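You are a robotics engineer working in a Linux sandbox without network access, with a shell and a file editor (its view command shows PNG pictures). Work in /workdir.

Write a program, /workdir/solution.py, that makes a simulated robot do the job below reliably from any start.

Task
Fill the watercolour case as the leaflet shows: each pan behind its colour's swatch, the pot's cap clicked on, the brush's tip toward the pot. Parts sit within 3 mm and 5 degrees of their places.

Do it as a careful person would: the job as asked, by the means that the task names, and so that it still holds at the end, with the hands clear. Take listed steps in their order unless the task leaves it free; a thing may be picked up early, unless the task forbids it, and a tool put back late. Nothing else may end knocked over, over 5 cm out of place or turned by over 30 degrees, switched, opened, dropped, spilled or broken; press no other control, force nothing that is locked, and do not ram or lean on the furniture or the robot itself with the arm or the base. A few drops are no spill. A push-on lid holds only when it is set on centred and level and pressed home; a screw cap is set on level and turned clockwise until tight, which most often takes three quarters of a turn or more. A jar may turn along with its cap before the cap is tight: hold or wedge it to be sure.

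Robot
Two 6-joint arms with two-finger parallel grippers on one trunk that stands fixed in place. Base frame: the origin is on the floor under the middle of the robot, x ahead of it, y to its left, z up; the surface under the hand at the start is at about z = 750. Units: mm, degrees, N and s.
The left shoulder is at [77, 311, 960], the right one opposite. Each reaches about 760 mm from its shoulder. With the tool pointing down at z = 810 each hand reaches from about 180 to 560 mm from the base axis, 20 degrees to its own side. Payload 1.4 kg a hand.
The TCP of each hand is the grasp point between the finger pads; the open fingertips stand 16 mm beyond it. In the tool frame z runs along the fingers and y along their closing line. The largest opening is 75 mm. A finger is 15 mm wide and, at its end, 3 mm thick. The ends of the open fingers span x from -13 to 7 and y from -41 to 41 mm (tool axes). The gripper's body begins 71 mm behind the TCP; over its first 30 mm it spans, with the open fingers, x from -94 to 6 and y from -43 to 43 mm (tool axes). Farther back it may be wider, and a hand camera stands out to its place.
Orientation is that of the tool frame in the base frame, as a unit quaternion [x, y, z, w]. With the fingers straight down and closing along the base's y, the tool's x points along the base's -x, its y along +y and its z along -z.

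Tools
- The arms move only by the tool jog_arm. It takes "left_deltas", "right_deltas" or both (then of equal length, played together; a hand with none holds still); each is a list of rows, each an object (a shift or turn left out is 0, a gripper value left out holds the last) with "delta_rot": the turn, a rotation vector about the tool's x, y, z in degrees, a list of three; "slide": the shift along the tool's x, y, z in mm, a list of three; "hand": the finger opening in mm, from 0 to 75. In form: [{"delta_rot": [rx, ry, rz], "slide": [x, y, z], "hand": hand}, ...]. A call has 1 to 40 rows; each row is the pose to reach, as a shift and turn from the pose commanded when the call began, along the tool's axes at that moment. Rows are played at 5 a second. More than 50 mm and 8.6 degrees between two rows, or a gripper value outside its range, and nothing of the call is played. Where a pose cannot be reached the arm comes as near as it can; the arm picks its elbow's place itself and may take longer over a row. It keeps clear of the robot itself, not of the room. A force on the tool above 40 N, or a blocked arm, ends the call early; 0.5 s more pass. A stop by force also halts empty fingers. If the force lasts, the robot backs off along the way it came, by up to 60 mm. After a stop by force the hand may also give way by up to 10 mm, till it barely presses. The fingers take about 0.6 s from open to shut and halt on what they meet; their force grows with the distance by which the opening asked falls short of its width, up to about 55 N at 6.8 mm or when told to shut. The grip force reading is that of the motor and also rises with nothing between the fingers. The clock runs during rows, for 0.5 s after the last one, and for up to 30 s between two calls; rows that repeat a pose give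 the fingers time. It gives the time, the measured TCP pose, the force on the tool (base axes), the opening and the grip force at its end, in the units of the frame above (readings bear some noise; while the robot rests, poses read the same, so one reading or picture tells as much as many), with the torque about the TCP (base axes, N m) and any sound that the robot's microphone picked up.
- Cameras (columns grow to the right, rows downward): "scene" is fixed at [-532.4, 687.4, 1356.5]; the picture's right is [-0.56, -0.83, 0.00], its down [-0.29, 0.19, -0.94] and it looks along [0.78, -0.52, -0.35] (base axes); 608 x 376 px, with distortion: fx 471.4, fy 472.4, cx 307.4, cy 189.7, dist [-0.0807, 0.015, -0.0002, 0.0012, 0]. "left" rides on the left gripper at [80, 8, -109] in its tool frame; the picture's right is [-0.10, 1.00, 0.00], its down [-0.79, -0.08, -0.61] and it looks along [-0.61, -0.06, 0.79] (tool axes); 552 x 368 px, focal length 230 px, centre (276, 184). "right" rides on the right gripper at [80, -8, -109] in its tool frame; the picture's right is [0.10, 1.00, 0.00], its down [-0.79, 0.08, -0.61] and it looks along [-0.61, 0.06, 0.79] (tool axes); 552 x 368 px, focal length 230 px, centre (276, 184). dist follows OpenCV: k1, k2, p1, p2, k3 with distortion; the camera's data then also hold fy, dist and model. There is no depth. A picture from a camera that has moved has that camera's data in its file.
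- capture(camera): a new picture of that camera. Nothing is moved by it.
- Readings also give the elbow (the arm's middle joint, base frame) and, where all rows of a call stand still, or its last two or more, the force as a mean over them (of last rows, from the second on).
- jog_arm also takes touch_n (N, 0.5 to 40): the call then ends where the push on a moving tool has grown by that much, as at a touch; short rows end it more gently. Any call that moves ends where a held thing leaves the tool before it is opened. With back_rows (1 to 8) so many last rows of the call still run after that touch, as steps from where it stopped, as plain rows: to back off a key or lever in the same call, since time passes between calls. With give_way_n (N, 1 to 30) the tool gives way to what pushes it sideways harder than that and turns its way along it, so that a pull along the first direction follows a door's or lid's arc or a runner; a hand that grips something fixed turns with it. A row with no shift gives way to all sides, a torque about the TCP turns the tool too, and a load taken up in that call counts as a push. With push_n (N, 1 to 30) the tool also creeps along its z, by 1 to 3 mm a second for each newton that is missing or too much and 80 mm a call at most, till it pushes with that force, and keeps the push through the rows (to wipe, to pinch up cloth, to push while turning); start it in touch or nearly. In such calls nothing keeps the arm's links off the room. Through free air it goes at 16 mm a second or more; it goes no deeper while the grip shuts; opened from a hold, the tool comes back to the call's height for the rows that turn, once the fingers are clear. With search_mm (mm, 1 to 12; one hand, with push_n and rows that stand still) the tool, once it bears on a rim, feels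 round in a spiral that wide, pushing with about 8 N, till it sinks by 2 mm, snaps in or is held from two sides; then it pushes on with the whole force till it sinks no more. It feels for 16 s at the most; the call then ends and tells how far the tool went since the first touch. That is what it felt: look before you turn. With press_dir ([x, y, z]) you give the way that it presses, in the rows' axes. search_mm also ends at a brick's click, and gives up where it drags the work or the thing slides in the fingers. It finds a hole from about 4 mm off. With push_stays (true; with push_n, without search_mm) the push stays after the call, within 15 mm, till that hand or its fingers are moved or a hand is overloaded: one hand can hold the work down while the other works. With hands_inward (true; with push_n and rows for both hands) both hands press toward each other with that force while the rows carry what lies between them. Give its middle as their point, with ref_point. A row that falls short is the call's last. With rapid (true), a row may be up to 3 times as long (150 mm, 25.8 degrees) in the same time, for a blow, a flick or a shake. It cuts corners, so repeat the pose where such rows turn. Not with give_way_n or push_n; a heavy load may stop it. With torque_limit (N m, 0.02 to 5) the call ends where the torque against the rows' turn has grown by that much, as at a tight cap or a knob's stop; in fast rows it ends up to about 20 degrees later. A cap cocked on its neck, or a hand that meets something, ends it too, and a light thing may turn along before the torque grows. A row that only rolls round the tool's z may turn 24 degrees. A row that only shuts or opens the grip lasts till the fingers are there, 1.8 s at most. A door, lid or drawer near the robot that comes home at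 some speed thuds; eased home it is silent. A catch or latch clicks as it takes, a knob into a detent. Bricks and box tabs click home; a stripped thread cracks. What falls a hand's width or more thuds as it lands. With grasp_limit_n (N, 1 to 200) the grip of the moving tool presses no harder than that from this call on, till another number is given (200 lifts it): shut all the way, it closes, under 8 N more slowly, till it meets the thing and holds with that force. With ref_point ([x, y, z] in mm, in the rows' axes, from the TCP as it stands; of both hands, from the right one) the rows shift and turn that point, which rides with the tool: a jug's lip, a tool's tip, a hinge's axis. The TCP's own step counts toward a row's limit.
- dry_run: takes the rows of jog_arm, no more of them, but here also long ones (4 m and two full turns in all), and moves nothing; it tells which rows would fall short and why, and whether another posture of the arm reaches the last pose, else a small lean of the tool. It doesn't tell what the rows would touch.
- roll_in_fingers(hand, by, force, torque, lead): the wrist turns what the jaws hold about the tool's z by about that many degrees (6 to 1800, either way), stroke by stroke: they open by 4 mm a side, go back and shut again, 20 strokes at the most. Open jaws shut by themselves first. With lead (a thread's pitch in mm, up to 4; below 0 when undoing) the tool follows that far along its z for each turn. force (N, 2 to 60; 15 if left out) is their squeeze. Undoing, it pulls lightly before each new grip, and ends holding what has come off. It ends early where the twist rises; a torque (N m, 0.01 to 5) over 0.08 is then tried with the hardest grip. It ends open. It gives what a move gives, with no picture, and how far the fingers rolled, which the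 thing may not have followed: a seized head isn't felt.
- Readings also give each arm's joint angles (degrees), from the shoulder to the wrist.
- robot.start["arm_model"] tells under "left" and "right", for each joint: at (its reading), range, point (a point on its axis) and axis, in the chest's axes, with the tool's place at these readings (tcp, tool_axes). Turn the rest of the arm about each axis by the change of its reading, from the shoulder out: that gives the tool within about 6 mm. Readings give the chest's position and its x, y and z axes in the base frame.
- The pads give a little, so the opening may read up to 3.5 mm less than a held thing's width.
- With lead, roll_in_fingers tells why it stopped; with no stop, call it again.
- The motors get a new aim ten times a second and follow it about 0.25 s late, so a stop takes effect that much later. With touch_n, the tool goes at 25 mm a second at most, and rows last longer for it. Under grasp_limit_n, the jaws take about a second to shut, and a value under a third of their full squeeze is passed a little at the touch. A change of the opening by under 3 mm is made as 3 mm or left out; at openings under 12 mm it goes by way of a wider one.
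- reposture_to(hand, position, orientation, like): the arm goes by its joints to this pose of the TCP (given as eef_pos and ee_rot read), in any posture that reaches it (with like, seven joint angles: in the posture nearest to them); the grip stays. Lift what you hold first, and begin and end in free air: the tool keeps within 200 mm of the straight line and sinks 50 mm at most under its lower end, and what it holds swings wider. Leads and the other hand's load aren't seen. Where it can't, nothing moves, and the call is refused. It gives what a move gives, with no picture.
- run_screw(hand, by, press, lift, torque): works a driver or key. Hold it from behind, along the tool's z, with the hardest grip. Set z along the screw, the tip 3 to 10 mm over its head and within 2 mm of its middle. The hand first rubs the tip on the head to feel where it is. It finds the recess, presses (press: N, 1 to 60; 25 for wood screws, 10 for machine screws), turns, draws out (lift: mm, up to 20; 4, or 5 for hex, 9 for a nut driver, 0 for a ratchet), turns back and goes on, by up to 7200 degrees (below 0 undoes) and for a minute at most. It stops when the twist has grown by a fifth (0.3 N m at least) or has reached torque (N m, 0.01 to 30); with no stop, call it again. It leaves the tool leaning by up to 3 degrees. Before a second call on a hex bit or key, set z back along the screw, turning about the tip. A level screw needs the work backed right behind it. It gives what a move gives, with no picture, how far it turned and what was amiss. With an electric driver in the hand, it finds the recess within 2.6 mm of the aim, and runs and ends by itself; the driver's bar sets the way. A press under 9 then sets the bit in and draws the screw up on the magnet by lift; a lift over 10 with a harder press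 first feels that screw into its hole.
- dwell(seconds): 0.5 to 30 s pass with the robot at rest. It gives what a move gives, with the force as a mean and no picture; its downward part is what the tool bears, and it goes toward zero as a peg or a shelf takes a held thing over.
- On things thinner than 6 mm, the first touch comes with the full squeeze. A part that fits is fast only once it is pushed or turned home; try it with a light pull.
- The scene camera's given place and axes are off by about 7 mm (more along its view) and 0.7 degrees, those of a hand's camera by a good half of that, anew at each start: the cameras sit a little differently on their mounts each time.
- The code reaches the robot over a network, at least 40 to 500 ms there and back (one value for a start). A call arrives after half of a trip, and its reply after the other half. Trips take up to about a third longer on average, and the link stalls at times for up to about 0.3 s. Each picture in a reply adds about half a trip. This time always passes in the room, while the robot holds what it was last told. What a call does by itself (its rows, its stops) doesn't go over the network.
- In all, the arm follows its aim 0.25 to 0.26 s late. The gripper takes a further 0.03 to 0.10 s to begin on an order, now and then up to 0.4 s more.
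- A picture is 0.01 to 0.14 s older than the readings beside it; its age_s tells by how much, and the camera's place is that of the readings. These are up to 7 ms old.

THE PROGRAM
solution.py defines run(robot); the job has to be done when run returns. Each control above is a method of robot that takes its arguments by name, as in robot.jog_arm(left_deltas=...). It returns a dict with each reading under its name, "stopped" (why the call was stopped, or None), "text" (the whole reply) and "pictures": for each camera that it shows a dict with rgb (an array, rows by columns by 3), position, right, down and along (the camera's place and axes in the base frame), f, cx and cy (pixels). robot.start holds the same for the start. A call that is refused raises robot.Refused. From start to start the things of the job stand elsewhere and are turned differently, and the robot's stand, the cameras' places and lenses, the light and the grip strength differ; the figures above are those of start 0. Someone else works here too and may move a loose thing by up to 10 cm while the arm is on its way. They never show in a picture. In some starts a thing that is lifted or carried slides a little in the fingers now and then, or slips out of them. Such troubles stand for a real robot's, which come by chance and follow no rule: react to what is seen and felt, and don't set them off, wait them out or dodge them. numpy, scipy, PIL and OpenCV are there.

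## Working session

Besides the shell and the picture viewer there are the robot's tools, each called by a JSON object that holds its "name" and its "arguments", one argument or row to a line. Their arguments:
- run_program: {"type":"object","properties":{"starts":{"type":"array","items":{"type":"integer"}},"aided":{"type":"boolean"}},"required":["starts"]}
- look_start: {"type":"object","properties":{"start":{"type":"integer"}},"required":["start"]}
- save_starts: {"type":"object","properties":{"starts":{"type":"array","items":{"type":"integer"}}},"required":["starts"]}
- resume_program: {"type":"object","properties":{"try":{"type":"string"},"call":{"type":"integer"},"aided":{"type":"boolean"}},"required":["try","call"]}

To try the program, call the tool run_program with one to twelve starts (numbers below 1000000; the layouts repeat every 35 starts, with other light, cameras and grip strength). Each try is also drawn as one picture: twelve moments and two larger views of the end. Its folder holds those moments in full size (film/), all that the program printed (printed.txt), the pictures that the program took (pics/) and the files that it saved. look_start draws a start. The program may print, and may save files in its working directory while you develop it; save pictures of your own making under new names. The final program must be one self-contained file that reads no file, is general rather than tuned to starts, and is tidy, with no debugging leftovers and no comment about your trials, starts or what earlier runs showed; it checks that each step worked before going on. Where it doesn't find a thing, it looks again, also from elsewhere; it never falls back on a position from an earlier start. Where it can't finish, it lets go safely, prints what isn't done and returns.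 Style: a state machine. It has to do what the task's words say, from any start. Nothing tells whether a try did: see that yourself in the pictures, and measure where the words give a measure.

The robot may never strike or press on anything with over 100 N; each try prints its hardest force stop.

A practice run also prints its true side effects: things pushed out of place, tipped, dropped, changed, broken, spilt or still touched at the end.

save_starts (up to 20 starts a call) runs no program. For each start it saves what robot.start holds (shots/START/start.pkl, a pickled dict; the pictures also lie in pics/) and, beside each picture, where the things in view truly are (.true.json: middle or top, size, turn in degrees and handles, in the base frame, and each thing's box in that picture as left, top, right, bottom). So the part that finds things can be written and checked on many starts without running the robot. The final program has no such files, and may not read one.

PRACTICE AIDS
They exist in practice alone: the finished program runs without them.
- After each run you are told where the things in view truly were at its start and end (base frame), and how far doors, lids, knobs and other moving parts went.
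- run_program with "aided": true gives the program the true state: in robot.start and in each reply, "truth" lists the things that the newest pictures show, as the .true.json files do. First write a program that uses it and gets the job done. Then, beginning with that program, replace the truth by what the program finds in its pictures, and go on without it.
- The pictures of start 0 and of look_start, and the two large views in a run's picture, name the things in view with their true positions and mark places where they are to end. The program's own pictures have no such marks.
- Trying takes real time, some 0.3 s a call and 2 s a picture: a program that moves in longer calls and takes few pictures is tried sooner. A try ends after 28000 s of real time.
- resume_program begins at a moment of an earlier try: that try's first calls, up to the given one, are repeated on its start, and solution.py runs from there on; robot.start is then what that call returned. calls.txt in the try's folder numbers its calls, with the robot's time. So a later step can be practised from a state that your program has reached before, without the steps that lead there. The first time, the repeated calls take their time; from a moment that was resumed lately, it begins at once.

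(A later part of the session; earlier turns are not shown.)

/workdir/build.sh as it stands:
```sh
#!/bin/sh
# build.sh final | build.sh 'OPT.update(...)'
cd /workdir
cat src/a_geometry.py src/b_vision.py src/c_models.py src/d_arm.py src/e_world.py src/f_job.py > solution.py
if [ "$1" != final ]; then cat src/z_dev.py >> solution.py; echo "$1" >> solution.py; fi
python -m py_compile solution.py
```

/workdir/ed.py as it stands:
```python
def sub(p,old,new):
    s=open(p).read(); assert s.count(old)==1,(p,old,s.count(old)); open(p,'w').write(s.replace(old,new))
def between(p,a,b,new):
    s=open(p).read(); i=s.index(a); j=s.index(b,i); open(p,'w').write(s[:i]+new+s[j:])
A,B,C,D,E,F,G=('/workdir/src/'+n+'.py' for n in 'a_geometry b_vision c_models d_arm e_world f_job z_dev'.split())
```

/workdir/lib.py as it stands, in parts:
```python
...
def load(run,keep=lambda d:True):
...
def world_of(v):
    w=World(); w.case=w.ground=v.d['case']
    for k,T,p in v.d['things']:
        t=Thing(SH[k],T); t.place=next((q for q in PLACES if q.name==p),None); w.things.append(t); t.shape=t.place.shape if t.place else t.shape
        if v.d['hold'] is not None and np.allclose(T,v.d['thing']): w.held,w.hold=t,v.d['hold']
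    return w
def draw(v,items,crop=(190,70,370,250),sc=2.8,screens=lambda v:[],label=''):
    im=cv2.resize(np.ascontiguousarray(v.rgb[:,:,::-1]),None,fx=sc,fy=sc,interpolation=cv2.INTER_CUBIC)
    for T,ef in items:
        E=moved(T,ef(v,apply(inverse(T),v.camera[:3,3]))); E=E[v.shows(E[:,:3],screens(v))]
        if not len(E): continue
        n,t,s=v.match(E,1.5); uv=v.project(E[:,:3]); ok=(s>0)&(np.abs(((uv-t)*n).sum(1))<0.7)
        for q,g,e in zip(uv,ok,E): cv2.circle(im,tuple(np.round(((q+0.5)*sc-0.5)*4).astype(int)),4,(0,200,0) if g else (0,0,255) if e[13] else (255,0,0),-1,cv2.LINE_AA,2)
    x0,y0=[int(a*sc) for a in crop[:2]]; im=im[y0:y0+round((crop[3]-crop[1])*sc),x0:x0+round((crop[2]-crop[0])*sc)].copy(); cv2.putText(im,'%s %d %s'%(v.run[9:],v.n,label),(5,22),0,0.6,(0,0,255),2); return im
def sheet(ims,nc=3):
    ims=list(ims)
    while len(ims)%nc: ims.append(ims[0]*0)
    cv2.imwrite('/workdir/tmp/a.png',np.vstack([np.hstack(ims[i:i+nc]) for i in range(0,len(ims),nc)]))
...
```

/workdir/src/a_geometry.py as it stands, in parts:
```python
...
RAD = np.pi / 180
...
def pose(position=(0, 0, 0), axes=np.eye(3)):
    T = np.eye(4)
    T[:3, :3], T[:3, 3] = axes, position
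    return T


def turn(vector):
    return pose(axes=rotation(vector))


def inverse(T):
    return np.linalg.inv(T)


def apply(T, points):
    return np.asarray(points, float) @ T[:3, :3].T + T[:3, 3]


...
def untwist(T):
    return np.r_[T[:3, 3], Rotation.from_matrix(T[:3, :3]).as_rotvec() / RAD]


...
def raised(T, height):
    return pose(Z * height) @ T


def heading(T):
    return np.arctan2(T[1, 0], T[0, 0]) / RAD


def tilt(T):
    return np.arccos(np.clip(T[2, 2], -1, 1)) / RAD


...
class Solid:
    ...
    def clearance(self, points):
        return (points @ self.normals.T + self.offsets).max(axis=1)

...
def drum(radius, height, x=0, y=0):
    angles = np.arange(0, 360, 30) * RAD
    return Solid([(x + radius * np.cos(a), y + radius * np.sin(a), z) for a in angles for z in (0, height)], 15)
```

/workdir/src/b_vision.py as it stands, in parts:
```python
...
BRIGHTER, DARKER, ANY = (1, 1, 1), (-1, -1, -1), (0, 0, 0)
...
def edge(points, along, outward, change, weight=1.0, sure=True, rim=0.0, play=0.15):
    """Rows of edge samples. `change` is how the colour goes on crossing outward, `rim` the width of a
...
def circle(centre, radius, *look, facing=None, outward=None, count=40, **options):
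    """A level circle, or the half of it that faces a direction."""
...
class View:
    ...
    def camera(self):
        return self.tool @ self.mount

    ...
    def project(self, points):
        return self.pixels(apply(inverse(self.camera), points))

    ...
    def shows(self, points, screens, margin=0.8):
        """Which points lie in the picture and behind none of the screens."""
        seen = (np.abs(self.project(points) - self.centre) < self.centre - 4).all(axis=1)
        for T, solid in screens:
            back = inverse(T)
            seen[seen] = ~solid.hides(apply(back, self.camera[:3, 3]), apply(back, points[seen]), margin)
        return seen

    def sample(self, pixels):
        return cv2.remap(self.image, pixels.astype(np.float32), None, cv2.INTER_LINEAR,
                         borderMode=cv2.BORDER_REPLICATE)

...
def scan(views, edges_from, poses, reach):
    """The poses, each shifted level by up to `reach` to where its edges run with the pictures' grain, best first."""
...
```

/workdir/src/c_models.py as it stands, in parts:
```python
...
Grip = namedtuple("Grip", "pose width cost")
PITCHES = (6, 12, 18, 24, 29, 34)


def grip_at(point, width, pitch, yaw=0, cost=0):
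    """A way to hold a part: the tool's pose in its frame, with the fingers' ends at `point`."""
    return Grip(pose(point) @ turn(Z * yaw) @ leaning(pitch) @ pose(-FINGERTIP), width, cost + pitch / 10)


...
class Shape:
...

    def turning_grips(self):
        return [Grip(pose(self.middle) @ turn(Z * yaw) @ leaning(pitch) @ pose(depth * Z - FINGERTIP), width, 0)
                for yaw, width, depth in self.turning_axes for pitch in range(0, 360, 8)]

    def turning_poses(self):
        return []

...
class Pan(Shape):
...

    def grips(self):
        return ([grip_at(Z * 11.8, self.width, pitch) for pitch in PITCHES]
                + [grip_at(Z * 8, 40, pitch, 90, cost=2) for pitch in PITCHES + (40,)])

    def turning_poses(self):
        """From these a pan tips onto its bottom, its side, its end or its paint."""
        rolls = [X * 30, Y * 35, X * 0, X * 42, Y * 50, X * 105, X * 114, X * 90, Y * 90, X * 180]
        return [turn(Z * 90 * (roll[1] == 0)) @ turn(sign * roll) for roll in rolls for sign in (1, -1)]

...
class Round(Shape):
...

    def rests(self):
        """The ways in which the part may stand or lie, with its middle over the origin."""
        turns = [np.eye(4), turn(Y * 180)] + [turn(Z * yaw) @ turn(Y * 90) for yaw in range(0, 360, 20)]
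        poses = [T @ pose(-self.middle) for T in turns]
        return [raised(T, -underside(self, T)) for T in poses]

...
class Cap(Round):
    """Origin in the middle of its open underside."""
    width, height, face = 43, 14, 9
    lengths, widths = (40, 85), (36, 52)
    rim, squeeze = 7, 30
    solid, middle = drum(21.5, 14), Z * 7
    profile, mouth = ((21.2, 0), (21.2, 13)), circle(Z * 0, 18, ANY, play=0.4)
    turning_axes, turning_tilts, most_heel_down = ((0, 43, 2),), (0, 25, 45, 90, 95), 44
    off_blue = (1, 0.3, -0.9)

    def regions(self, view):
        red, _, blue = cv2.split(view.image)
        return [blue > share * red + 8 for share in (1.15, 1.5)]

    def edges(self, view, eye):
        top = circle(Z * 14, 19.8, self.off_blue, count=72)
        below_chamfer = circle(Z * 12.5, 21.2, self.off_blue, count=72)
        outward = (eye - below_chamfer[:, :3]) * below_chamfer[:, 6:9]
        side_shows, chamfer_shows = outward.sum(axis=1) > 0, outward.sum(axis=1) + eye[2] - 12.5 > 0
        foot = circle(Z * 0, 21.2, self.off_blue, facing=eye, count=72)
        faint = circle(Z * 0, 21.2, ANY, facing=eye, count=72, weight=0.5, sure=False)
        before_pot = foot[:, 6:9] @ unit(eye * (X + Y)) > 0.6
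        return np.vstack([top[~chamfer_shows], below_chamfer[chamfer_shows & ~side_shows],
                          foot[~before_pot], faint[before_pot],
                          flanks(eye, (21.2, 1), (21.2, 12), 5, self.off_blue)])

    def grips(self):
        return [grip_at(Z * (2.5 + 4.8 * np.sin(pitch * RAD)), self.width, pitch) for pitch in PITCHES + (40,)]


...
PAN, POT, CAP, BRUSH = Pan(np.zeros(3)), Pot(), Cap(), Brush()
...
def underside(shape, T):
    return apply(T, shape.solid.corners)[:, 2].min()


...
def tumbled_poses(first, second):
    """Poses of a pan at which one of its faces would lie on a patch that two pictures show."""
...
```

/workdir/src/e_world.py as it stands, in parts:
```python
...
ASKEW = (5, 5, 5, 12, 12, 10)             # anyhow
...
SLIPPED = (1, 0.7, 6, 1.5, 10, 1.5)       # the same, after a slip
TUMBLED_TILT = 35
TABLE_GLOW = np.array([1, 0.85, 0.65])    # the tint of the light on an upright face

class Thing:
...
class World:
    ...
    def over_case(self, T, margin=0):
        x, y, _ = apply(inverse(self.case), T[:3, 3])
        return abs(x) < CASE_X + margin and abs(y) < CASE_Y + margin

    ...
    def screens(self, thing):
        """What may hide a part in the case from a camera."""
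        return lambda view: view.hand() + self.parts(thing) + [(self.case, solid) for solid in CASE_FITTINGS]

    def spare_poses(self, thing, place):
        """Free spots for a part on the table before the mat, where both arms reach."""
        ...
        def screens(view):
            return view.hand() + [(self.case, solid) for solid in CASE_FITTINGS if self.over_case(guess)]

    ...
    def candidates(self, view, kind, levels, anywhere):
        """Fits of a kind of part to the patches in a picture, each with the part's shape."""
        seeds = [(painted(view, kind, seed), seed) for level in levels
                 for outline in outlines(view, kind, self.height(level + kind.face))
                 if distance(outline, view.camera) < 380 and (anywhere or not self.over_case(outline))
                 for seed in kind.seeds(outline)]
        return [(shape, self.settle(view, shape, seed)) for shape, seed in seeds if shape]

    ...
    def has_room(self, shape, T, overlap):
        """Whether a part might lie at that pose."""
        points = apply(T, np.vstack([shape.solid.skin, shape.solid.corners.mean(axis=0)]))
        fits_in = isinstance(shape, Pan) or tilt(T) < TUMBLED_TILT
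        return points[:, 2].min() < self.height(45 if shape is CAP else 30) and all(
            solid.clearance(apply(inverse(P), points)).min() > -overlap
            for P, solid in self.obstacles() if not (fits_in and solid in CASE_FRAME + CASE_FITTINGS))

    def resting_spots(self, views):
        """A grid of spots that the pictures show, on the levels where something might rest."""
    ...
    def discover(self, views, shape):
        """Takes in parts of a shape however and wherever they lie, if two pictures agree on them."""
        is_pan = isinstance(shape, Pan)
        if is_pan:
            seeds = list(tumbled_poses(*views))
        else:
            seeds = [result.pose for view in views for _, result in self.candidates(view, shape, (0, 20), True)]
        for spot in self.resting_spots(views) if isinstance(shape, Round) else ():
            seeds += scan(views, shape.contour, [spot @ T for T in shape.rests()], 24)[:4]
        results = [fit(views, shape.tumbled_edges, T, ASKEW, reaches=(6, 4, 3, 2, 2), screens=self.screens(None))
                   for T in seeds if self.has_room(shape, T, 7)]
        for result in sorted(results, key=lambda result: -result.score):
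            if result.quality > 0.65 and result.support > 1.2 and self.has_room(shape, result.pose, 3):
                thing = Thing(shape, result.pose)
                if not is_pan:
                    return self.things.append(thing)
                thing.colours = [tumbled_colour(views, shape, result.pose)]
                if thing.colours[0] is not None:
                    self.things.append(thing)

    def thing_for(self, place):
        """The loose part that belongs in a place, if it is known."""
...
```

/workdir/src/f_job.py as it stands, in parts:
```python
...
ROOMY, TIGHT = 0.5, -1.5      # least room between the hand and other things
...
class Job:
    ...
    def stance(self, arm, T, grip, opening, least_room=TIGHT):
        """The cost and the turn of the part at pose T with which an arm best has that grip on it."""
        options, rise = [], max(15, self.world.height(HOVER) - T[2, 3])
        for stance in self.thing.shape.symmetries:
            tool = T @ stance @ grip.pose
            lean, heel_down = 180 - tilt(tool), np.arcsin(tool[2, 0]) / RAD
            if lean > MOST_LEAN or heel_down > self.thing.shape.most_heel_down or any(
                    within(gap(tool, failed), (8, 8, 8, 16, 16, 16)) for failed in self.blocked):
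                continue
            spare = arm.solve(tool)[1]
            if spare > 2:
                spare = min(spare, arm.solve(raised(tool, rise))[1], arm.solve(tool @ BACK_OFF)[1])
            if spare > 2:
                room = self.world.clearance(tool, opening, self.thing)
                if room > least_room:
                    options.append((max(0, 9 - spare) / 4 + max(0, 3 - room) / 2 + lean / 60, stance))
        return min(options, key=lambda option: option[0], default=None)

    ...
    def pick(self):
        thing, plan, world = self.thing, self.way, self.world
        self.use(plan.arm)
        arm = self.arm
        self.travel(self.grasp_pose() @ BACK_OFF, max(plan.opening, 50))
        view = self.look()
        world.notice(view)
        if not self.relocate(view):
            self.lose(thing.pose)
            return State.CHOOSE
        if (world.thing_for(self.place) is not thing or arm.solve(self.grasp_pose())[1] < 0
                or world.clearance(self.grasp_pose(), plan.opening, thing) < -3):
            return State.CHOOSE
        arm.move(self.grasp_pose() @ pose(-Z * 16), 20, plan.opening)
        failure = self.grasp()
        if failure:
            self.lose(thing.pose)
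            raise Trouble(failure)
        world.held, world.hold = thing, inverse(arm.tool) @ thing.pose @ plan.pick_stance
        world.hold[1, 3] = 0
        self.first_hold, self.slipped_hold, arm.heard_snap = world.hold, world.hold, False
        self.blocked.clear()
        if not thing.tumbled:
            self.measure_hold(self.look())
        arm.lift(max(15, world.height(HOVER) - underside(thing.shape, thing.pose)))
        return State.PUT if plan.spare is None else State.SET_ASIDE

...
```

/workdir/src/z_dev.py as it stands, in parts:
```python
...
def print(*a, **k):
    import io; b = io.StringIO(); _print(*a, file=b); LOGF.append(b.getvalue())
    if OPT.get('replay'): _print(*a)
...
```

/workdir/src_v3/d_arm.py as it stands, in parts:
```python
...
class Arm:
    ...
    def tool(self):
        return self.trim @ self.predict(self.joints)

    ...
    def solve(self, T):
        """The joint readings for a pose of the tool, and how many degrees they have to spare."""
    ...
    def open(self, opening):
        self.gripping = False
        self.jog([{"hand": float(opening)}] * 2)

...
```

View /workdir/tmp/a.png

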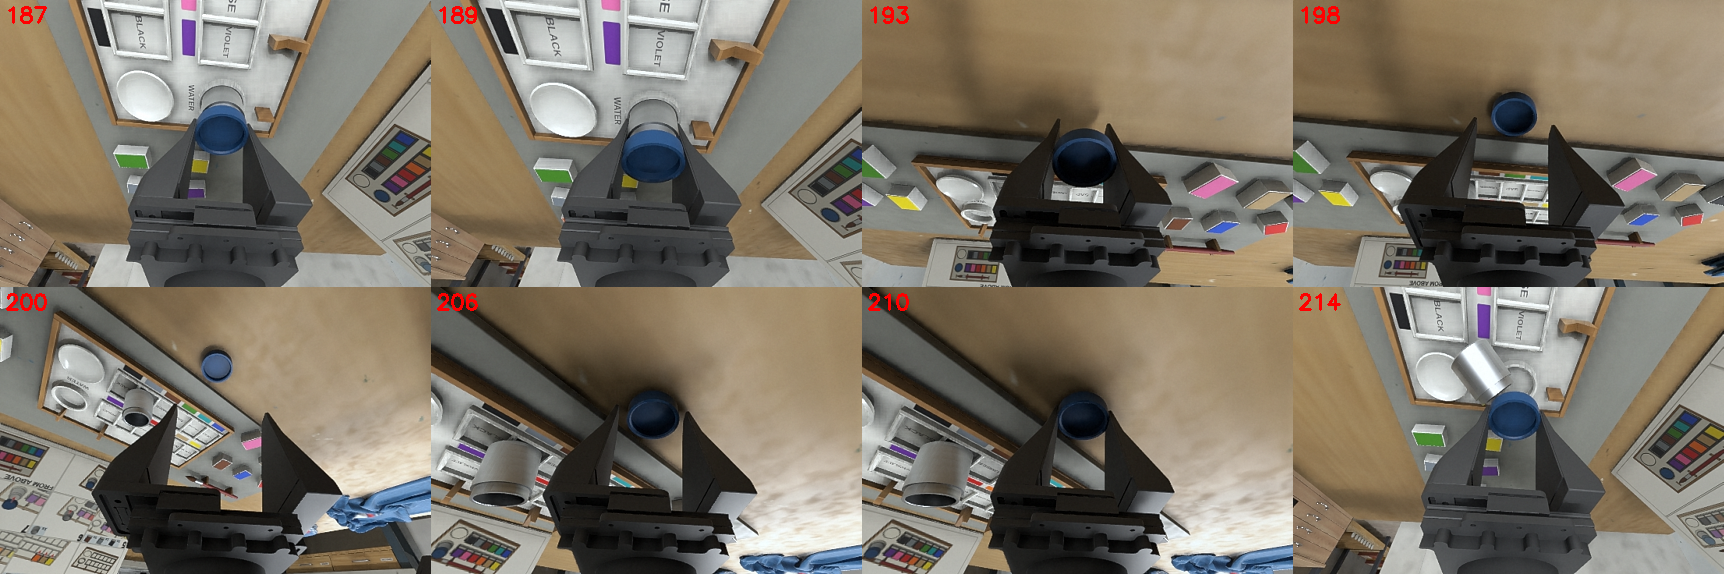

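```bash
cd /workdir; python - <<'E'
from ed import *
sub(C,'''    def turning_grips(self):
        return [Grip''','''    def right_way_up(self, view, T):
        """The pose that a closer look gives a part whose outline is the same either way up."""
        return T

    def turning_grips(self):
        return [Grip''')
sub(C,'''    def grips(self):
        return [grip_at(Z * (2.5''','''    def right_way_up(self, view, T):
        """The hollow side shows a dark ring inside its edge."""
        if abs(90 - tilt(T)) < 90 - TUMBLED_TILT:
            return T
        upright = T if tilt(T) < 90 else T @ self.overturned
        rings = [circle(Z * self.height, radius, ANY)[:, :3] for radius in (15.5, 16.8, 12, 18.8)]
        light = view.sample(view.project(apply(upright, rings))).sum(axis=2) + 1
        hollow = np.median(light[:2].min(axis=0) / light[2:].max(axis=0)) < 0.72
        return upright @ self.overturned if hollow else upright

    def grips(self):
        return [grip_at(Z * (2.5''')
sub(C,"    solid, middle = drum(21.5, 14), Z * 7\n","    solid, middle, overturned = drum(21.5, 14), Z * 7, pose(Z * 14) @ turn(X * 180)\n")
sub(C,"circle(Z * 0, 18, ANY, play=0.4)","circle(Z * 0, 17.8, BRIGHTER, play=0.4)")
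sub(C,"PITCHES = (6, 12, 18, 24, 29, 34)\n","PITCHES = (6, 12, 18, 24, 29, 34)\nTUMBLED_TILT = 35\n")
sub(E,"TUMBLED_TILT = 35\n","")
sub(F,'''        if (world.thing_for(self.place) is not thing or''','''        thing.pose = thing.shape.right_way_up(view, thing.pose)
        if (world.thing_for(self.place) is not thing or''')
sub(F,"np.arcsin(tool[2, 0]) / RAD","np.arcsin(np.clip(tool[2, 0], -1, 1)) / RAD")
E
cat > tmp/t4.py <<'E'
exec(open('/workdir/lib.py').read())
_fit=fit; FITS=[]
def fit(*a,**k):
    o=_fit(*a,**k)
    if len(a[0])==2: FITS.append(o)
    return o
V=load('026_start112',lambda d:d['state']=='search'); ims=[]
for a,b,sh in ((275,277,CAP),(229,231,CAP),(233,235,CAP),(415,417,POT),(345,347,POT),(349,351,POT)):
    vs=[V[a],V[b]]; w=world_of(vs[0]); w.things=[t for t in w.things if t.shape not in (POT,CAP)]; t=time.process_time(); n=len(w.things); FITS.clear()
    w.discover(vs,sh); print(a,b,'cpu %.1f'%(time.process_time()-t),[(apply(inverse(w.case)@t.pose,sh.middle),t.pose[:3,2]) for t in w.things[n:]])
    R=sorted(FITS,key=lambda r:-r.score)
    for r in R[:4]: print('    q%.2f sup%.2f sc%.2f'%r[1:],apply(inverse(w.case)@r.pose,sh.middle),r.pose[:3,2],w.has_room(sh,r.pose,3))
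    T=w.things[-1].pose if w.things[n:] else R[0].pose
    for v in vs:
        c=np.clip(v.project(apply(T,sh.middle)).astype(int),50,(500,318)); ims.append(draw(v,[(T,sh.contour)],crop=(c[0]-50,c[1]-50,c[0]+50,c[1]+50),sc=2.8))
sheet(ims,6)
E
OMP_NUM_THREADS=1 python tmp/t4.py
```

```text
275 277 cpu 3.5 []
    q0.58 sup1.05 sc0.53 [-83.57 124.4   19.27] [-0.99  0.05 -0.11] True
    q0.54 sup1.08 sc0.50 [-123.62  339.21    4.8 ] [0.95 0.01 0.3 ] False
    q0.58 sup0.91 sc0.50 [-78.71 127.44  39.95] [-1.    0.04  0.02] True
    q0.47 sup0.95 sc0.45 [-124.28  365.93    5.88] [0.96 0.03 0.29] False
229 231 cpu 11.3 []
    q0.92 sup0.92 sc0.90 [-76.1  -29.57  30.31] [-1.  0.  0.] True
    q0.92 sup0.92 sc0.90 [-75.1  -29.57  30.3 ] [ 1. -0. -0.] True
    q0.85 sup0.85 sc0.81 [-76.04 -33.38  35.18] [-1.    0.    0.01] True
    q0.83 sup0.83 sc0.76 [-76.41  -4.67  35.59] [ 1.    0.04 -0.07] True
233 235 cpu 7.8 []
    q0.66 sup1.08 sc0.60 [-71.73 -42.27  40.59] [-1.    0.    0.07] True
    q0.64 sup1.20 sc0.60 [-71.69   6.35  39.86] [-1.   -0.    0.07] True
    q0.56 sup0.16 sc0.58 [ 32.64 -96.08   0.59] [ 0.11  0.11 -0.99] False
    q0.63 sup1.15 sc0.58 [-70.79   7.16  38.96] [ 1.   -0.   -0.06] True
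415 417 cpu 9.6 [(array([-66.14,  12.39,  27.5 ]), array([-0.1 ,  0.99,  0.03]))]
    q0.68 sup1.02 sc0.63 [ 3.07 23.68 12.77] [ 0.05  1.   -0.05] False
    q0.68 sup0.92 sc0.63 [ 1.58 -2.11 14.02] [ 0.08 -0.99 -0.09] False
    q0.63 sup0.64 sc0.61 [ 2.49 -3.54 13.14] [-0.   -1.   -0.02] False
    q0.66 sup1.26 sc0.60 [-54.45  10.6   16.13] [-0.    1.   -0.03] False
345 347 cpu 10.0 []
    q0.59 sup0.97 sc0.56 [15.43 -9.91 14.  ] [ 0.05  0.99 -0.11] False
    q0.60 sup1.06 sc0.55 [ 13.1  -14.05  18.49] [-0.06  0.99  0.09] True
    q0.58 sup1.00 sc0.55 [13.29 -9.33 18.33] [ 0.06  0.99 -0.12] False
    q0.58 sup1.15 sc0.55 [ 5.1  42.74 36.63] [ 0.05  1.   -0.08] True
349 351 cpu 13.2 []
    q0.64 sup0.98 sc0.62 [17.3  -4.99  9.29] [ 0.02  1.   -0.03] False
    q0.66 sup1.06 sc0.61 [ 9.34 44.41 26.99] [-0.04  1.    0.04] True
    q0.65 sup0.90 sc0.59 [14.55 54.39 14.47] [ 0.09  0.98 -0.17] False
    q0.67 sup1.06 sc0.58 [14.97 -6.4  14.25] [ 0.06  0.99 -0.09] False
```

View /workdir/tmp/a.png

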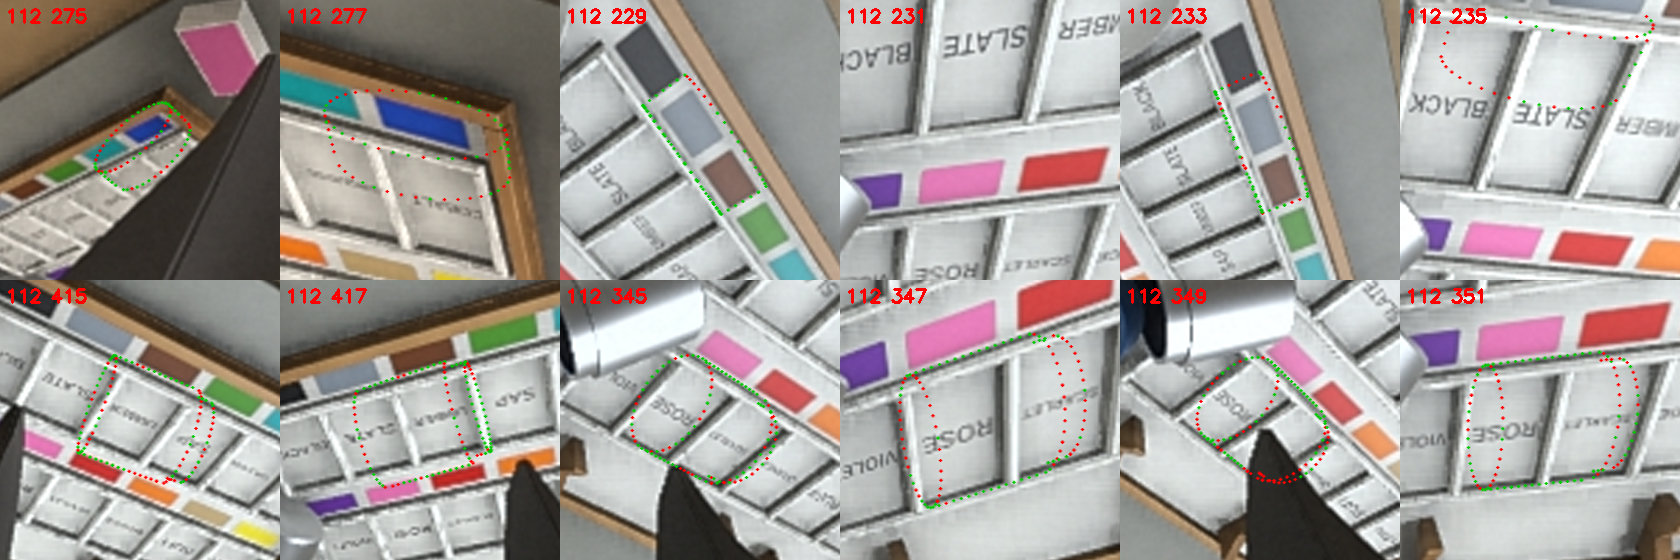

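```bash
cd /workdir; python - <<'E'
from ed import *
between(C,'''    def rests(self):''','''    def turning_poses(self):
        return [turn(Y * sign''','''    def side_colours(self, view, T):
        """The colours on the side that faces the camera, in rows along the axis; None where too little shows."""
        (radius, low), (_, high), *_ = self.profile
        bearing = heading(inverse(T) @ view.camera @ turn(Y * -90))
        eye = apply(inverse(T), view.camera[:3, 3])
        angles = np.arctan2(eye[1], eye[0]) + np.linspace(-0.8, 0.8, 9)
        grid = apply(T, [[(radius * np.cos(a), radius * np.sin(a), z) for z in np.linspace(low + 3, high - 3, 12)]
                         for a in angles])
        return view.sample(view.project(grid))

    def rests(self, tilts):
        """Ways in which the part may stand, or lie at those tilts, with its middle over the origin."""
        turns = [turn(Z * yaw) @ turn(Y * angle) for yaw in range(0, 360, 20) for angle in tilts]
        poses = [T @ pose(-self.middle) for T in [np.eye(4), turn(Y * 180)] + turns]
        return [raised(T, -underside(self, T)) for T in poses]

''')
sub(C,'''        bearing = heading(inverse(T) @ view.camera @ turn(Y * -90))
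''','')
sub(C,"in rows along the axis; None where too little shows.","in rows along the axis.")
sub(E,'''seeds += scan(views, shape.contour, [spot @ T for T in shape.rests()], 24)[:4]''','''rests = shape.rests((70, 90, 110) if self.over_case(spot, 25) else (90,))
            seeds += scan(views, shape.contour, [spot @ T for T in rests], 24)[:8]''')
E
cat > tmp/t4.py <<'E'
exec(open('/workdir/lib.py').read())
_fit=fit; FITS=[]
def fit(*a,**k):
    o=_fit(*a,**k)
    if len(a[0])==2: FITS.append(o)
    return o
ims=[]
def st(sh,v,T):
    c=sh.side_colours(v,T)
    if sh is CAP: return (c[...,2]>1.15*c[...,0]+8).mean()
    return np.median(np.abs(np.diff(c,axis=1)).max(axis=(1,2))/c.mean(axis=(1,2)))
for run,a,b,sh in (('026_start112',229,231,CAP),('026_start112',233,235,CAP),('026_start112',415,417,POT),('026_start112',345,347,POT),('026_start112',349,351,POT),('024_start141',496,498,POT),('024_start141',516,518,POT))[int(sys.argv[1])::2]:
    V=load(run,lambda d:d['n'] in (a,b))
    vs=[V[a],V[b]]; w=world_of(vs[0]); w.things=[t for t in w.things if t.shape not in (POT,CAP)]; t=time.process_time(); n=len(w.things); FITS.clear()
    w.discover(vs,sh); print(a,b,'cpu %.1f'%(time.process_time()-t),[(apply(inverse(w.case)@t.pose,sh.middle),t.pose[:3,2]) for t in w.things[n:]])
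    R=sorted(FITS,key=lambda r:-r.score)
    for k,r in enumerate(R):
        near=np.linalg.norm(apply(inverse(w.case)@r.pose,sh.middle)-((27,-101,16) if sh is CAP else (-10,-77,24)))<10
        if k<3 or near and r.quality>0.5: print('   ',k,'q%.2f sup%.2f sc%.2f'%r[1:],apply(inverse(w.case)@r.pose,sh.middle),r.pose[:3,2],w.has_room(sh,r.pose,3),np.array([st(sh,v,r.pose) for v in vs]))
E
(OMP_NUM_THREADS=1 python tmp/t4.py 0 >tmp/o1.txt & OMP_NUM_THREADS=1 python tmp/t4.py 1 > tmp/o2.txt; wait; cat tmp/o[12].txt)
```

```text
229 231 cpu 25.4 [(array([-22.16, -34.98,  40.11]), array([-0.93, -0.01, -0.37]))]
    0 q0.92 sup0.92 sc0.90 [-76.1  -29.57  30.31] [-1.  0.  0.] True [0. 0.]
    1 q0.92 sup0.92 sc0.90 [-75.1  -29.57  30.3 ] [ 1. -0. -0.] True [0. 0.]
    2 q0.85 sup0.85 sc0.81 [-76.04 -33.38  35.18] [-1.    0.    0.01] True [0. 0.]
    22 q0.66 sup0.96 sc0.55 [  25.09 -100.85   14.64] [-0.88 -0.06  0.47] False [1.   0.58]
    35 q0.59 sup0.85 sc0.52 [ 28.63 -98.62  11.79] [ 0.25 -0.23  0.94] True [0.99 0.3 ]
    81 q0.51 sup0.80 sc0.46 [ 26.12 -99.33  12.93] [-0.87 -0.26  0.42] False [1.   0.78]
415 417 cpu 25.9 []
    0 q0.68 sup0.92 sc0.63 [ 1.58 -2.11 14.02] [ 0.08 -0.99 -0.09] False [0.37 0.25]
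    1 q0.66 sup1.26 sc0.60 [-54.45  10.6   16.13] [-0.    1.   -0.03] False [0.41 0.31]
    2 q0.62 sup1.16 sc0.58 [-25.63   5.92  36.2 ] [ 0.48 -0.78 -0.4 ] True [0.39 0.14]
349 351 cpu 29.5 [(array([-10.51, -76.61,  24.32]), array([ 0.7 , -0.65,  0.29]))]
    0 q0.77 sup1.23 sc0.69 [-10.51 -76.61  24.32] [ 0.7  -0.65  0.29] False [0.03 0.03]
    1 q0.64 sup0.98 sc0.62 [17.3  -4.99  9.29] [ 0.02  1.   -0.03] False [0.44 0.58]
    2 q0.65 sup0.90 sc0.59 [14.55 54.39 14.47] [ 0.09  0.98 -0.17] False [0.36 0.45]
516 518 cpu 7.3 [(array([  51.35, -193.45,   10.65]), array([-0.08, -1.  ,  0.  ]))]
    0 q0.68 sup1.23 sc0.65 [  51.35 -193.45   10.65] [-0.08 -1.    0.  ] False [0.09 0.04]
    1 q0.62 sup1.07 sc0.56 [  52.77 -191.6     9.51] [ 0.18  0.98 -0.09] False [0.11 0.03]
    2 q0.60 sup1.05 sc0.53 [  50.12 -194.39   11.85] [-0.01  0.99  0.11] False [0.49 0.18]
233 235 cpu 22.8 []
    0 q0.66 sup1.08 sc0.60 [-71.73 -42.27  40.59] [-1.    0.    0.07] True [0. 0.]
    1 q0.64 sup1.20 sc0.60 [-71.69   6.35  39.86] [-1.   -0.    0.07] True [0.31 0.  ]
    2 q0.56 sup0.16 sc0.58 [ 32.64 -96.08   0.59] [ 0.11  0.11 -0.99] False [0.94 0.15]
    12 q0.60 sup0.87 sc0.55 [ 27.34 -98.27  12.61] [ 0.17 -0.22  0.96] True [0.96 0.31]
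    20 q0.57 sup0.75 sc0.53 [  25.76 -100.13   12.45] [-0.01 -0.33  0.94] True [0.02 0.  ]
    31 q0.56 sup0.97 sc0.51 [  23.4  -101.38   18.64] [-0.83 -0.    0.55] False [1.   0.25]
    37 q0.62 sup0.86 sc0.50 [  27.96 -102.07   15.44] [-0.84  0.24  0.49] False [0.94 0.03]
    44 q0.54 sup0.77 sc0.50 [  25.82 -100.69   14.62] [-0.82 -0.04  0.58] False [1.   0.33]
    59 q0.53 sup0.91 sc0.48 [  27.3  -102.96   18.11] [-0.87  0.25  0.41] False [0.94 0.  ]
    61 q0.50 sup0.72 sc0.48 [  31.2  -100.28    9.15] [ 0.63  0.21 -0.75] False [0.   0.62]
    63 q0.53 sup0.84 sc0.48 [  22.83 -101.34   19.17] [-0.92  0.38  0.02] False [1. 1.]
    67 q0.55 sup0.75 sc0.48 [  28.52 -100.92   14.27] [ 0.69  0.03 -0.72] False [0.58 0.01]
345 347 cpu 29.4 [(array([-10.67, -76.63,  24.59]), array([ 0.71, -0.65,  0.28]))]
    0 q0.83 sup1.34 sc0.71 [-10.67 -76.63  24.59] [ 0.71 -0.65  0.28] False [0.03 0.03]
    1 q0.61 sup1.22 sc0.57 [ 6.67 19.49 33.73] [ 0.15  0.93 -0.33] True [0.17 0.42]
    2 q0.61 sup1.01 sc0.56 [15.36 36.26 14.18] [-0.13  0.95  0.28] False [0.5  0.56]
    49 q0.51 sup0.91 sc0.50 [ -9.76 -78.01  26.56] [ 0.79 -0.61 -0.  ] False [0.13 0.08]
496 498 cpu 23.5 [(array([  50.03, -192.76,   12.93]), array([-0.06, -1.  , -0.03]))]
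    0 q0.80 sup1.54 sc0.64 [  50.03 -192.76   12.93] [-0.06 -1.   -0.03] False [0.05 0.04]
    1 q0.74 sup1.31 sc0.57 [  49.7  -192.6    13.22] [-0.04 -1.   -0.02] False [0.05 0.04]
    2 q0.56 sup0.79 sc0.53 [-58.74 -57.9   43.69] [-0.87  0.3  -0.39] True [0.63 0.85]
```

```bash
cd /workdir; python - <<'E'
from ed import *
between(C,'''        (radius, low), (_, high), *_ = self.profile''','''        return view.sample(view.project(grid))''','''        (radius, high), eye = self.profile[1], apply(inverse(T), view.camera[:3, 3])
        angles = np.arctan2(eye[1], eye[0]) + np.linspace(-0.8, 0.8, 9)
        grid = [[((radius - 2) * np.cos(a), (radius - 2) * np.sin(a), z) for z in np.linspace(0.35, 0.9, 9) * high]
                for a in angles]
''')
sub(C,"return view.sample(view.project(grid))\n\n    def rests","return view.sample(view.project(apply(T, grid))) + 1\n\n    def rests")
sub(C,'''    def right_way_up(self, view, T):
        """The pose that''','''    def looks_right(self, view, T):
        """Whether the colours within the part's outline are its own."""
        return True

    def right_way_up(self, view, T):
        """The pose that''')
sub(C,'''    def grips(self):
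        return [grip_at(Z * 24''','''    def looks_right(self, view, T):
        """The bright metal mirrors its surroundings in streaks along its axis."""
        colours = self.side_colours(view, T)
        return np.median(np.abs(np.diff(colours, axis=1)).max(axis=(1, 2)) / colours.mean(axis=(1, 2))) < 0.12

    def grips(self):
        return [grip_at(Z * 24''')
sub(C,'''    def right_way_up(self, view, T):
        """The hollow''','''    def looks_right(self, view, T):
        red, _, blue = cv2.split(self.side_colours(view, T))
        return (blue > 1.15 * red + 4).mean() > 0.7

    def right_way_up(self, view, T):
        """The hollow''')
between(E,'''        is_pan = isinstance(shape, Pan)
        if is_pan:
            seeds''','''                thing = Thing(shape, result.pose)''','''        def plausible(T, overlap):
            return all(shape.looks_right(view, T) for view in views) and self.has_room(shape, T, overlap)

        is_pan = isinstance(shape, Pan)
        if is_pan:
            seeds = list(tumbled_poses(*views))
        else:
            seeds = [result.pose for view in views for _, result in self.candidates(view, shape, (0, 20), True)]
        for spot in self.resting_spots(views) if isinstance(shape, Round) else ():
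            rests = shape.rests((70, 90, 110) if self.over_case(spot, 25) else (90,))
            seeds += scan(views, shape.contour, [spot @ T for T in rests], 24)[:12]
        results = [fit(views, shape.tumbled_edges, T, ASKEW, reaches=(6, 4, 3, 2, 2), screens=self.screens(None))
                   for T in seeds if plausible(T, 7)]
        for result in sorted(results, key=lambda result: -result.score):
            if result.quality > 0.65 and result.support > 1.2 and plausible(result.pose, 3):
''')
E
(OMP_NUM_THREADS=1 python tmp/t4.py 0 >tmp/o1.txt & OMP_NUM_THREADS=1 python tmp/t4.py 1 > tmp/o2.txt; wait; cat tmp/o[12].txt | grep -v "^    [0-9][0-9]"); ./build.sh "OPT.update(only=['pot'])"; sed -n 74,80p runs/026_start112/calls.txt
```

```text
229 231 cpu 11.5 []
    0 q0.66 sup0.96 sc0.55 [  25.09 -100.85   14.64] [-0.88 -0.06  0.47] False [1.   0.83]
    1 q0.55 sup0.76 sc0.53 [  26.46 -100.74   15.57] [-0.97 -0.1   0.2 ] False [1.   0.89]
    2 q0.51 sup0.80 sc0.46 [ 26.12 -99.33  12.93] [-0.87 -0.26  0.42] False [1.   0.98]
415 417 cpu 16.7 []
    0 q0.53 sup1.00 sc0.51 [-72.73  60.59  46.66] [ 0.45  0.84 -0.3 ] True [0.1  0.12]
    1 q0.47 sup0.91 sc0.50 [-81.24  62.11  38.39] [ 0.47  0.8  -0.36] True [0.06 0.1 ]
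    2 q0.49 sup0.89 sc0.49 [-82.09  61.39  40.16] [ 0.49  0.78 -0.38] True [0.05 0.08]
349 351 cpu 18.1 [(array([-10.51, -76.61,  24.32]), array([ 0.7 , -0.65,  0.29]))]
    0 q0.77 sup1.23 sc0.69 [-10.51 -76.61  24.32] [ 0.7  -0.65  0.29] False [0.02 0.02]
    1 q0.76 sup1.19 sc0.68 [-10.32 -76.6   23.9 ] [ 0.7  -0.65  0.29] False [0.02 0.02]
    2 q0.56 sup0.86 sc0.54 [ 6.05 14.06 33.93] [ 0.11  0.94 -0.32] True [0.08 0.13]
516 518 cpu 4.8 []
    0 q0.62 sup1.07 sc0.56 [  52.77 -191.6     9.51] [ 0.18  0.98 -0.09] False [0.05 0.02]
    1 q0.45 sup0.75 sc0.43 [   7.44 -158.66   45.37] [ 0.13  0.93 -0.33] True [0.02 0.12]
    2 q0.27 sup0.54 sc0.26 [ 101.18 -300.15   10.93] [0.99 0.05 0.12] True [0.09 0.02]
233 235 cpu 11.4 []
    0 q0.56 sup0.52 sc0.57 [ 33.93 -96.93   2.43] [ 0.12 -0.25  0.96] False [1.   0.58]
    1 q0.56 sup0.97 sc0.51 [  23.4  -101.38   18.64] [-0.83 -0.    0.55] False [1.   0.64]
    2 q0.62 sup0.86 sc0.50 [  27.96 -102.07   15.44] [-0.84  0.24  0.49] False [1.   0.42]
    3 q0.54 sup0.77 sc0.50 [  25.82 -100.69   14.62] [-0.82 -0.04  0.58] False [1.  0.7]
    4 q0.54 sup0.83 sc0.49 [ 26.66 -98.3   11.43] [-0.75 -0.51  0.42] False [1.   0.89]
    5 q0.53 sup0.84 sc0.48 [  22.83 -101.34   19.17] [-0.92  0.38  0.02] False [1. 1.]
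    8 q0.55 sup0.92 sc0.47 [  21.85 -105.17   22.98] [ 0.13 -0.88  0.46] False [1. 1.]
345 347 cpu 21.6 [(array([-10.67, -76.63,  24.59]), array([ 0.71, -0.65,  0.28]))]
    0 q0.83 sup1.34 sc0.71 [-10.67 -76.63  24.59] [ 0.71 -0.65  0.28] False [0.02 0.02]
    1 q0.81 sup1.29 sc0.70 [-10.45 -76.73  24.36] [ 0.7  -0.65  0.29] False [0.02 0.02]
    2 q0.55 sup1.10 sc0.53 [ 7.48 45.16 32.74] [ 0.15  0.94 -0.31] True [0.08 0.24]
496 498 cpu 17.0 [(array([  50.03, -192.76,   12.93]), array([-0.06, -1.  , -0.03]))]
    0 q0.80 sup1.54 sc0.64 [  50.03 -192.76   12.93] [-0.06 -1.   -0.03] False [0.05 0.03]
    1 q0.74 sup1.31 sc0.57 [  49.7  -192.6    13.22] [-0.04 -1.   -0.02] False [0.05 0.03]
    2 q0.48 sup0.96 sc0.47 [  10.18 -108.81   35.29] [ 0.91 -0.36 -0.23] True [0.19 0.12]
74 158.1 s jog_arm
75 160.3 s jog_arm
76 161.9 s jog_arm
77 166.8 s jog_arm
78 167.4 s capture
79 174.9 s jog_arm
80 177.1 s jog_arm
```

{"name": "resume_program", "arguments": {
  "try": "026_start112",
  "call": 76,
  "aided": true
}}

```text
start 112: the program ran to its end; ended at 466 s after 109 calls; force stops 0; side effects: none; picture: runs/027_start112/film.png
truly, at the start (base frame, mm): yellow paint pan middle [520.0, -245.0, 769.0], turned -93.0 degrees; beige paint pan middle [440.0, 212.0, 769.0], turned -89.0 degrees; orange paint pan middle [440.0, -379.0, 769.0], turned -87.0 degrees; red paint pan middle [510.0, 286.0, 769.0], turned -51.0 degrees; pink paint pan middle [423.0, 136.0, 769.0], turned 69.0 degrees; purple paint pan middle [520.0, -312.0, 769.0], turned -82.0 degrees; blue paint pan middle [520.0, 212.0, 769.0], turned -94.0 degrees; teal paint pan middle [500.0, -396.0, 769.0], turned 92.0 degrees; green paint pan middle [440.0, -245.0, 769.0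], turned -88.0 degrees; brown paint pan middle [520.0, 145.0, 769.0], turned -84.0 degrees; grey paint pan middle [440.0, -312.0, 769.0], turned -98.0 degrees; black paint pan middle [440.0, 279.0, 769.0], turned -99.0 degrees; water pot middle [610.0, -265.0, 782.0], turned -90.0 degrees; mop brush middle [620.0, 207.0, 778.0], turned 54.0 degrees; pot cap middle [610.0, -350.0, 767.0], turned -90.0 degrees; blue t-shirt middle [392.0, 741.0, 760.0], its own corners (two of the hem, then the upper outer ends) [[192.0, 892.0, 752.0], [215.0, 580.0, 752.0], [504.0, 529.0, 754.0], [489.0, 914.0, 751.0]], the middle of its top edge [500.0, 742.0, 752.0], 56% lying open
truly, at the end (base frame, mm): yellow paint pan middle [520.0, -245.0, 769.0], turned -93.0 degrees; beige paint pan middle [440.0, 212.0, 769.0], turned -89.0 degrees; orange paint pan middle [440.0, -379.0, 769.0], turned -87.0 degrees; red paint pan middle [510.0, 286.0, 769.0], turned -51.0 degrees; pink paint pan middle [423.0, 136.0, 769.0], turned 70.0 degrees; purple paint pan middle [520.0, -312.0, 769.0], turned -82.0 degrees; blue paint pan middle [520.0, 212.0, 769.0], turned -94.0 degrees; teal paint pan middle [500.0, -396.0, 769.0], turned 92.0 degrees; green paint pan middle [440.0, -245.0, 769.0], turned -88.0 degrees; brown paint pan middle [520.0, 145.0, 769.0], turned -84.0 degrees; grey paint pan middle [440.0, -312.0, 769.0], turned -98.0 degrees; black paint pan middle [440.0, 279.0, 769.0], turned -99.0 degrees; water pot middle [546.0, -151.0, 790.0], turned 111.0 degrees; mop brush middle [620.0, 207.0, 778.0], turned 65.0 degrees; pot cap middle [362.0, -58.0, 757.0], turned 10.0 degrees; blue t-shirt middle [392.0, 741.0, 760.0], its own corners (two of the hem, then the upper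 outer ends) [[192.0, 892.0, 752.0], [215.0, 580.0, 752.0], [504.0, 529.0, 754.0], [489.0, 914.0, 751.0]], the middle of its top edge [500.0, 742.0, 752.0], 56% lying open
Not done: yellow pan, beige pan, orange pan, red pan, pink pan, purple pan, blue pan, teal pan, green pan, brown pan, grey pan, black pan, pot cap, brcalls 109 pics 49 cpu 67 troubles 0
```

```bash
cd /workdir; cat > v.sh <<'E'
#!/bin/sh
# v.sh RUN : the log without the routine lines
grep "^ ! \|^[a-z_]*: \|SITS NOT\|FAILED\|^== [PSR][LEI][ATCE]\|^no way\|Traceback\|Error\|reloc.* t[0-9][0-9]\|sits" runs/$1*/log.txt | grep -v "^== PICK" | cut -c1-${W:-170} | sed 's/; the commanded pose is now the measured one//'
E
chmod +x v.sh; ./v.sh 027 | head -60
```

```text
== SEARCH water pot #37 t 243.8
 ! searched water pot [-165 22 -19 0 0 5] true ([546.0, -151.0, 790.0], -97.0, 0) err[-191.5 123.4 -18.5]
== PLAN water pot right cost 0.8 pitch 6 open 54  cpu 0.4
   #51 A1.5 q0.85 s0.32 RELOC FAILED [-165.5 22.4 -18.6 5.4] t0 q0.15/0.13 fz-18.4 miss [-2.7 2.0 48.6] err[-191.5 123.4 -18.5]
== SEARCH water pot #51 t 300.1
 ! searched water pot [26 -101 -1 2 0 123] true ([546.0, -151.0, 790.0], -97.0, 0) err[0.6 -0.7 -1.4]
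== PLAN water pot right cost 1.0 pitch 6 open 54  cpu 0.5
   #87 A1.5 q0.92 s0.53 sits water pot [0.8 -0.5 0.1 0.1 0.1 0.0] q1.00/0.75 seated 0.75 askew 0.85 err[0.6 -0.8 0.2]
== PLAN pot cap right cost 2.0 pitch 6 open 57  cpu 1.1
no way to take the pot cap
== SEARCH pot cap #89 t 380.7
 ! searched pot cap [-158 -7 -19 0 0 100] true ([362.0, -58.0, 757.0], 10.0, 180) err[0.5 0.7 0.0] TILT180
== PLAN pot cap right cost 2.0 pitch 6 open 57  cpu 1.6
no way to take the pot cap
== SEARCH pot cap #93 t 403.2
 ! searched pot cap [-157 -7 -19 0 0 44] true ([362.0, -58.0, 757.0], 10.0, 180) err[0.6 0.7 0.0] TILT180
== PLAN pot cap right cost 2.0 pitch 6 open 57  cpu 1.3
no way to take the pot cap
== SEARCH pot cap #97 t 422.7
 ! searched pot cap [-157 -7 -19 0 0 32] true ([362.0, -58.0, 757.0], 10.0, 180) err[0.8 0.6 0.0] TILT180
== PLAN pot cap right cost 2.0 pitch 6 open 57  cpu 1.6
```

```bash
cd /workdir; cat >> lib.py <<'E'
def job_of(v):
    class R: start=pickle.load(open(f'/workdir/runs/{v.run}/rec.pkl','rb'))[0]
    j=Job(R); j.world=world_of(v); return j
E
cat > tmp/t5.py <<'E'
exec(open('/workdir/lib.py').read())
v=load('027_start112',lambda d:d['n']==89)[89]; j=job_of(v); w=j.world
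j.thing=next(t for t in w.things if t.shape is CAP); j.place=CAP_PLACE; j.thing.pose=CAP.right_way_up(v,j.thing.pose); print(untwist(inverse(w.case)@j.thing.pose))
th=j.thing
for g in CAP.turning_grips():
    r=[j.stance(a,th.pose,g,g.width+14,TIGHT) for a in j.arms]
    if any(r):
        print('pitch',round(untwist(g.pose)[4]),'lean %.0f'%(180-tilt(th.pose@g.pose)),[x and round(x[0],1) for x in r],end=' | ')
        for T in CAP.turning_poses()[-4:]:
            print([any(j.stance(a,raised(s@T,-underside(CAP,T)),g,g.width) for a in j.arms) for s in w.spare_poses(th,CAP_PLACE)].count(True),end=' ')
        print()
T=CAP.turning_poses()[-1]; s=w.spare_poses(th,CAP_PLACE)[0]; P=raised(s@T,-underside(CAP,T))
for g in CAP.turning_grips()[14:18]:
  for st in CAP.symmetries[::12]:
    tool=P@st@g.pose; print(round(180-tilt(tool)),round(np.arcsin(tool[2,0])/RAD),[round(a.solve(tool)[1],1) for a in j.arms],w.clearance(tool,43,th).round(1))
E
OMP_NUM_THREADS=1 python tmp/t5.py
```

```text
[-158.69   -7.09   -4.6   145.63  105.79    0.  ]
pitch 36 lean 36 [np.float64(0.8), np.float64(0.8)] | 0 0 0 0 
pitch 28 lean 28 [np.float64(0.5), np.float64(0.5)] | 0 0 0 0 
pitch 20 lean 20 [np.float64(0.3), np.float64(0.3)] | 0 0 0 0 
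pitch 12 lean 12 [np.float64(0.2), np.float64(0.2)] | 0 0 0 0 
pitch 4 lean 4 [np.float64(0.1), np.float64(0.1)] | 0 0 0 0 
pitch -4 lean 4 [np.float64(0.1), np.float64(0.1)] | 0 0 0 0 
pitch -12 lean 12 [np.float64(0.2), np.float64(0.2)] | 0 0 0 0 
pitch -20 lean 20 [np.float64(0.3), np.float64(0.3)] | 0 0 0 0 
pitch -28 lean 28 [np.float64(0.5), np.float64(0.5)] | 0 0 0 0 
pitch -36 lean 36 [np.float64(0.8), np.float64(0.8)] | 0 0 0 0 
pitch -44 lean 44 [np.float64(1.1), np.float64(1.1)] | 0 0 0 0 
153 27 [-inf, -inf] -24.6
17 -17 [np.float64(-17.7), np.float64(-18.4)] 18.7
145 35 [-inf, -inf] -24.9
25 -25 [np.float64(-21.6), np.float64(-22.2)] 18.2
137 43 [-inf, -inf] -24.9
33 -33 [np.float64(-25.9), np.float64(-26.4)] 17.7
129 51 [-inf, -inf] -24.6
41 -41 [np.float64(-30.4), np.float64(-30.9)] 12.3
```

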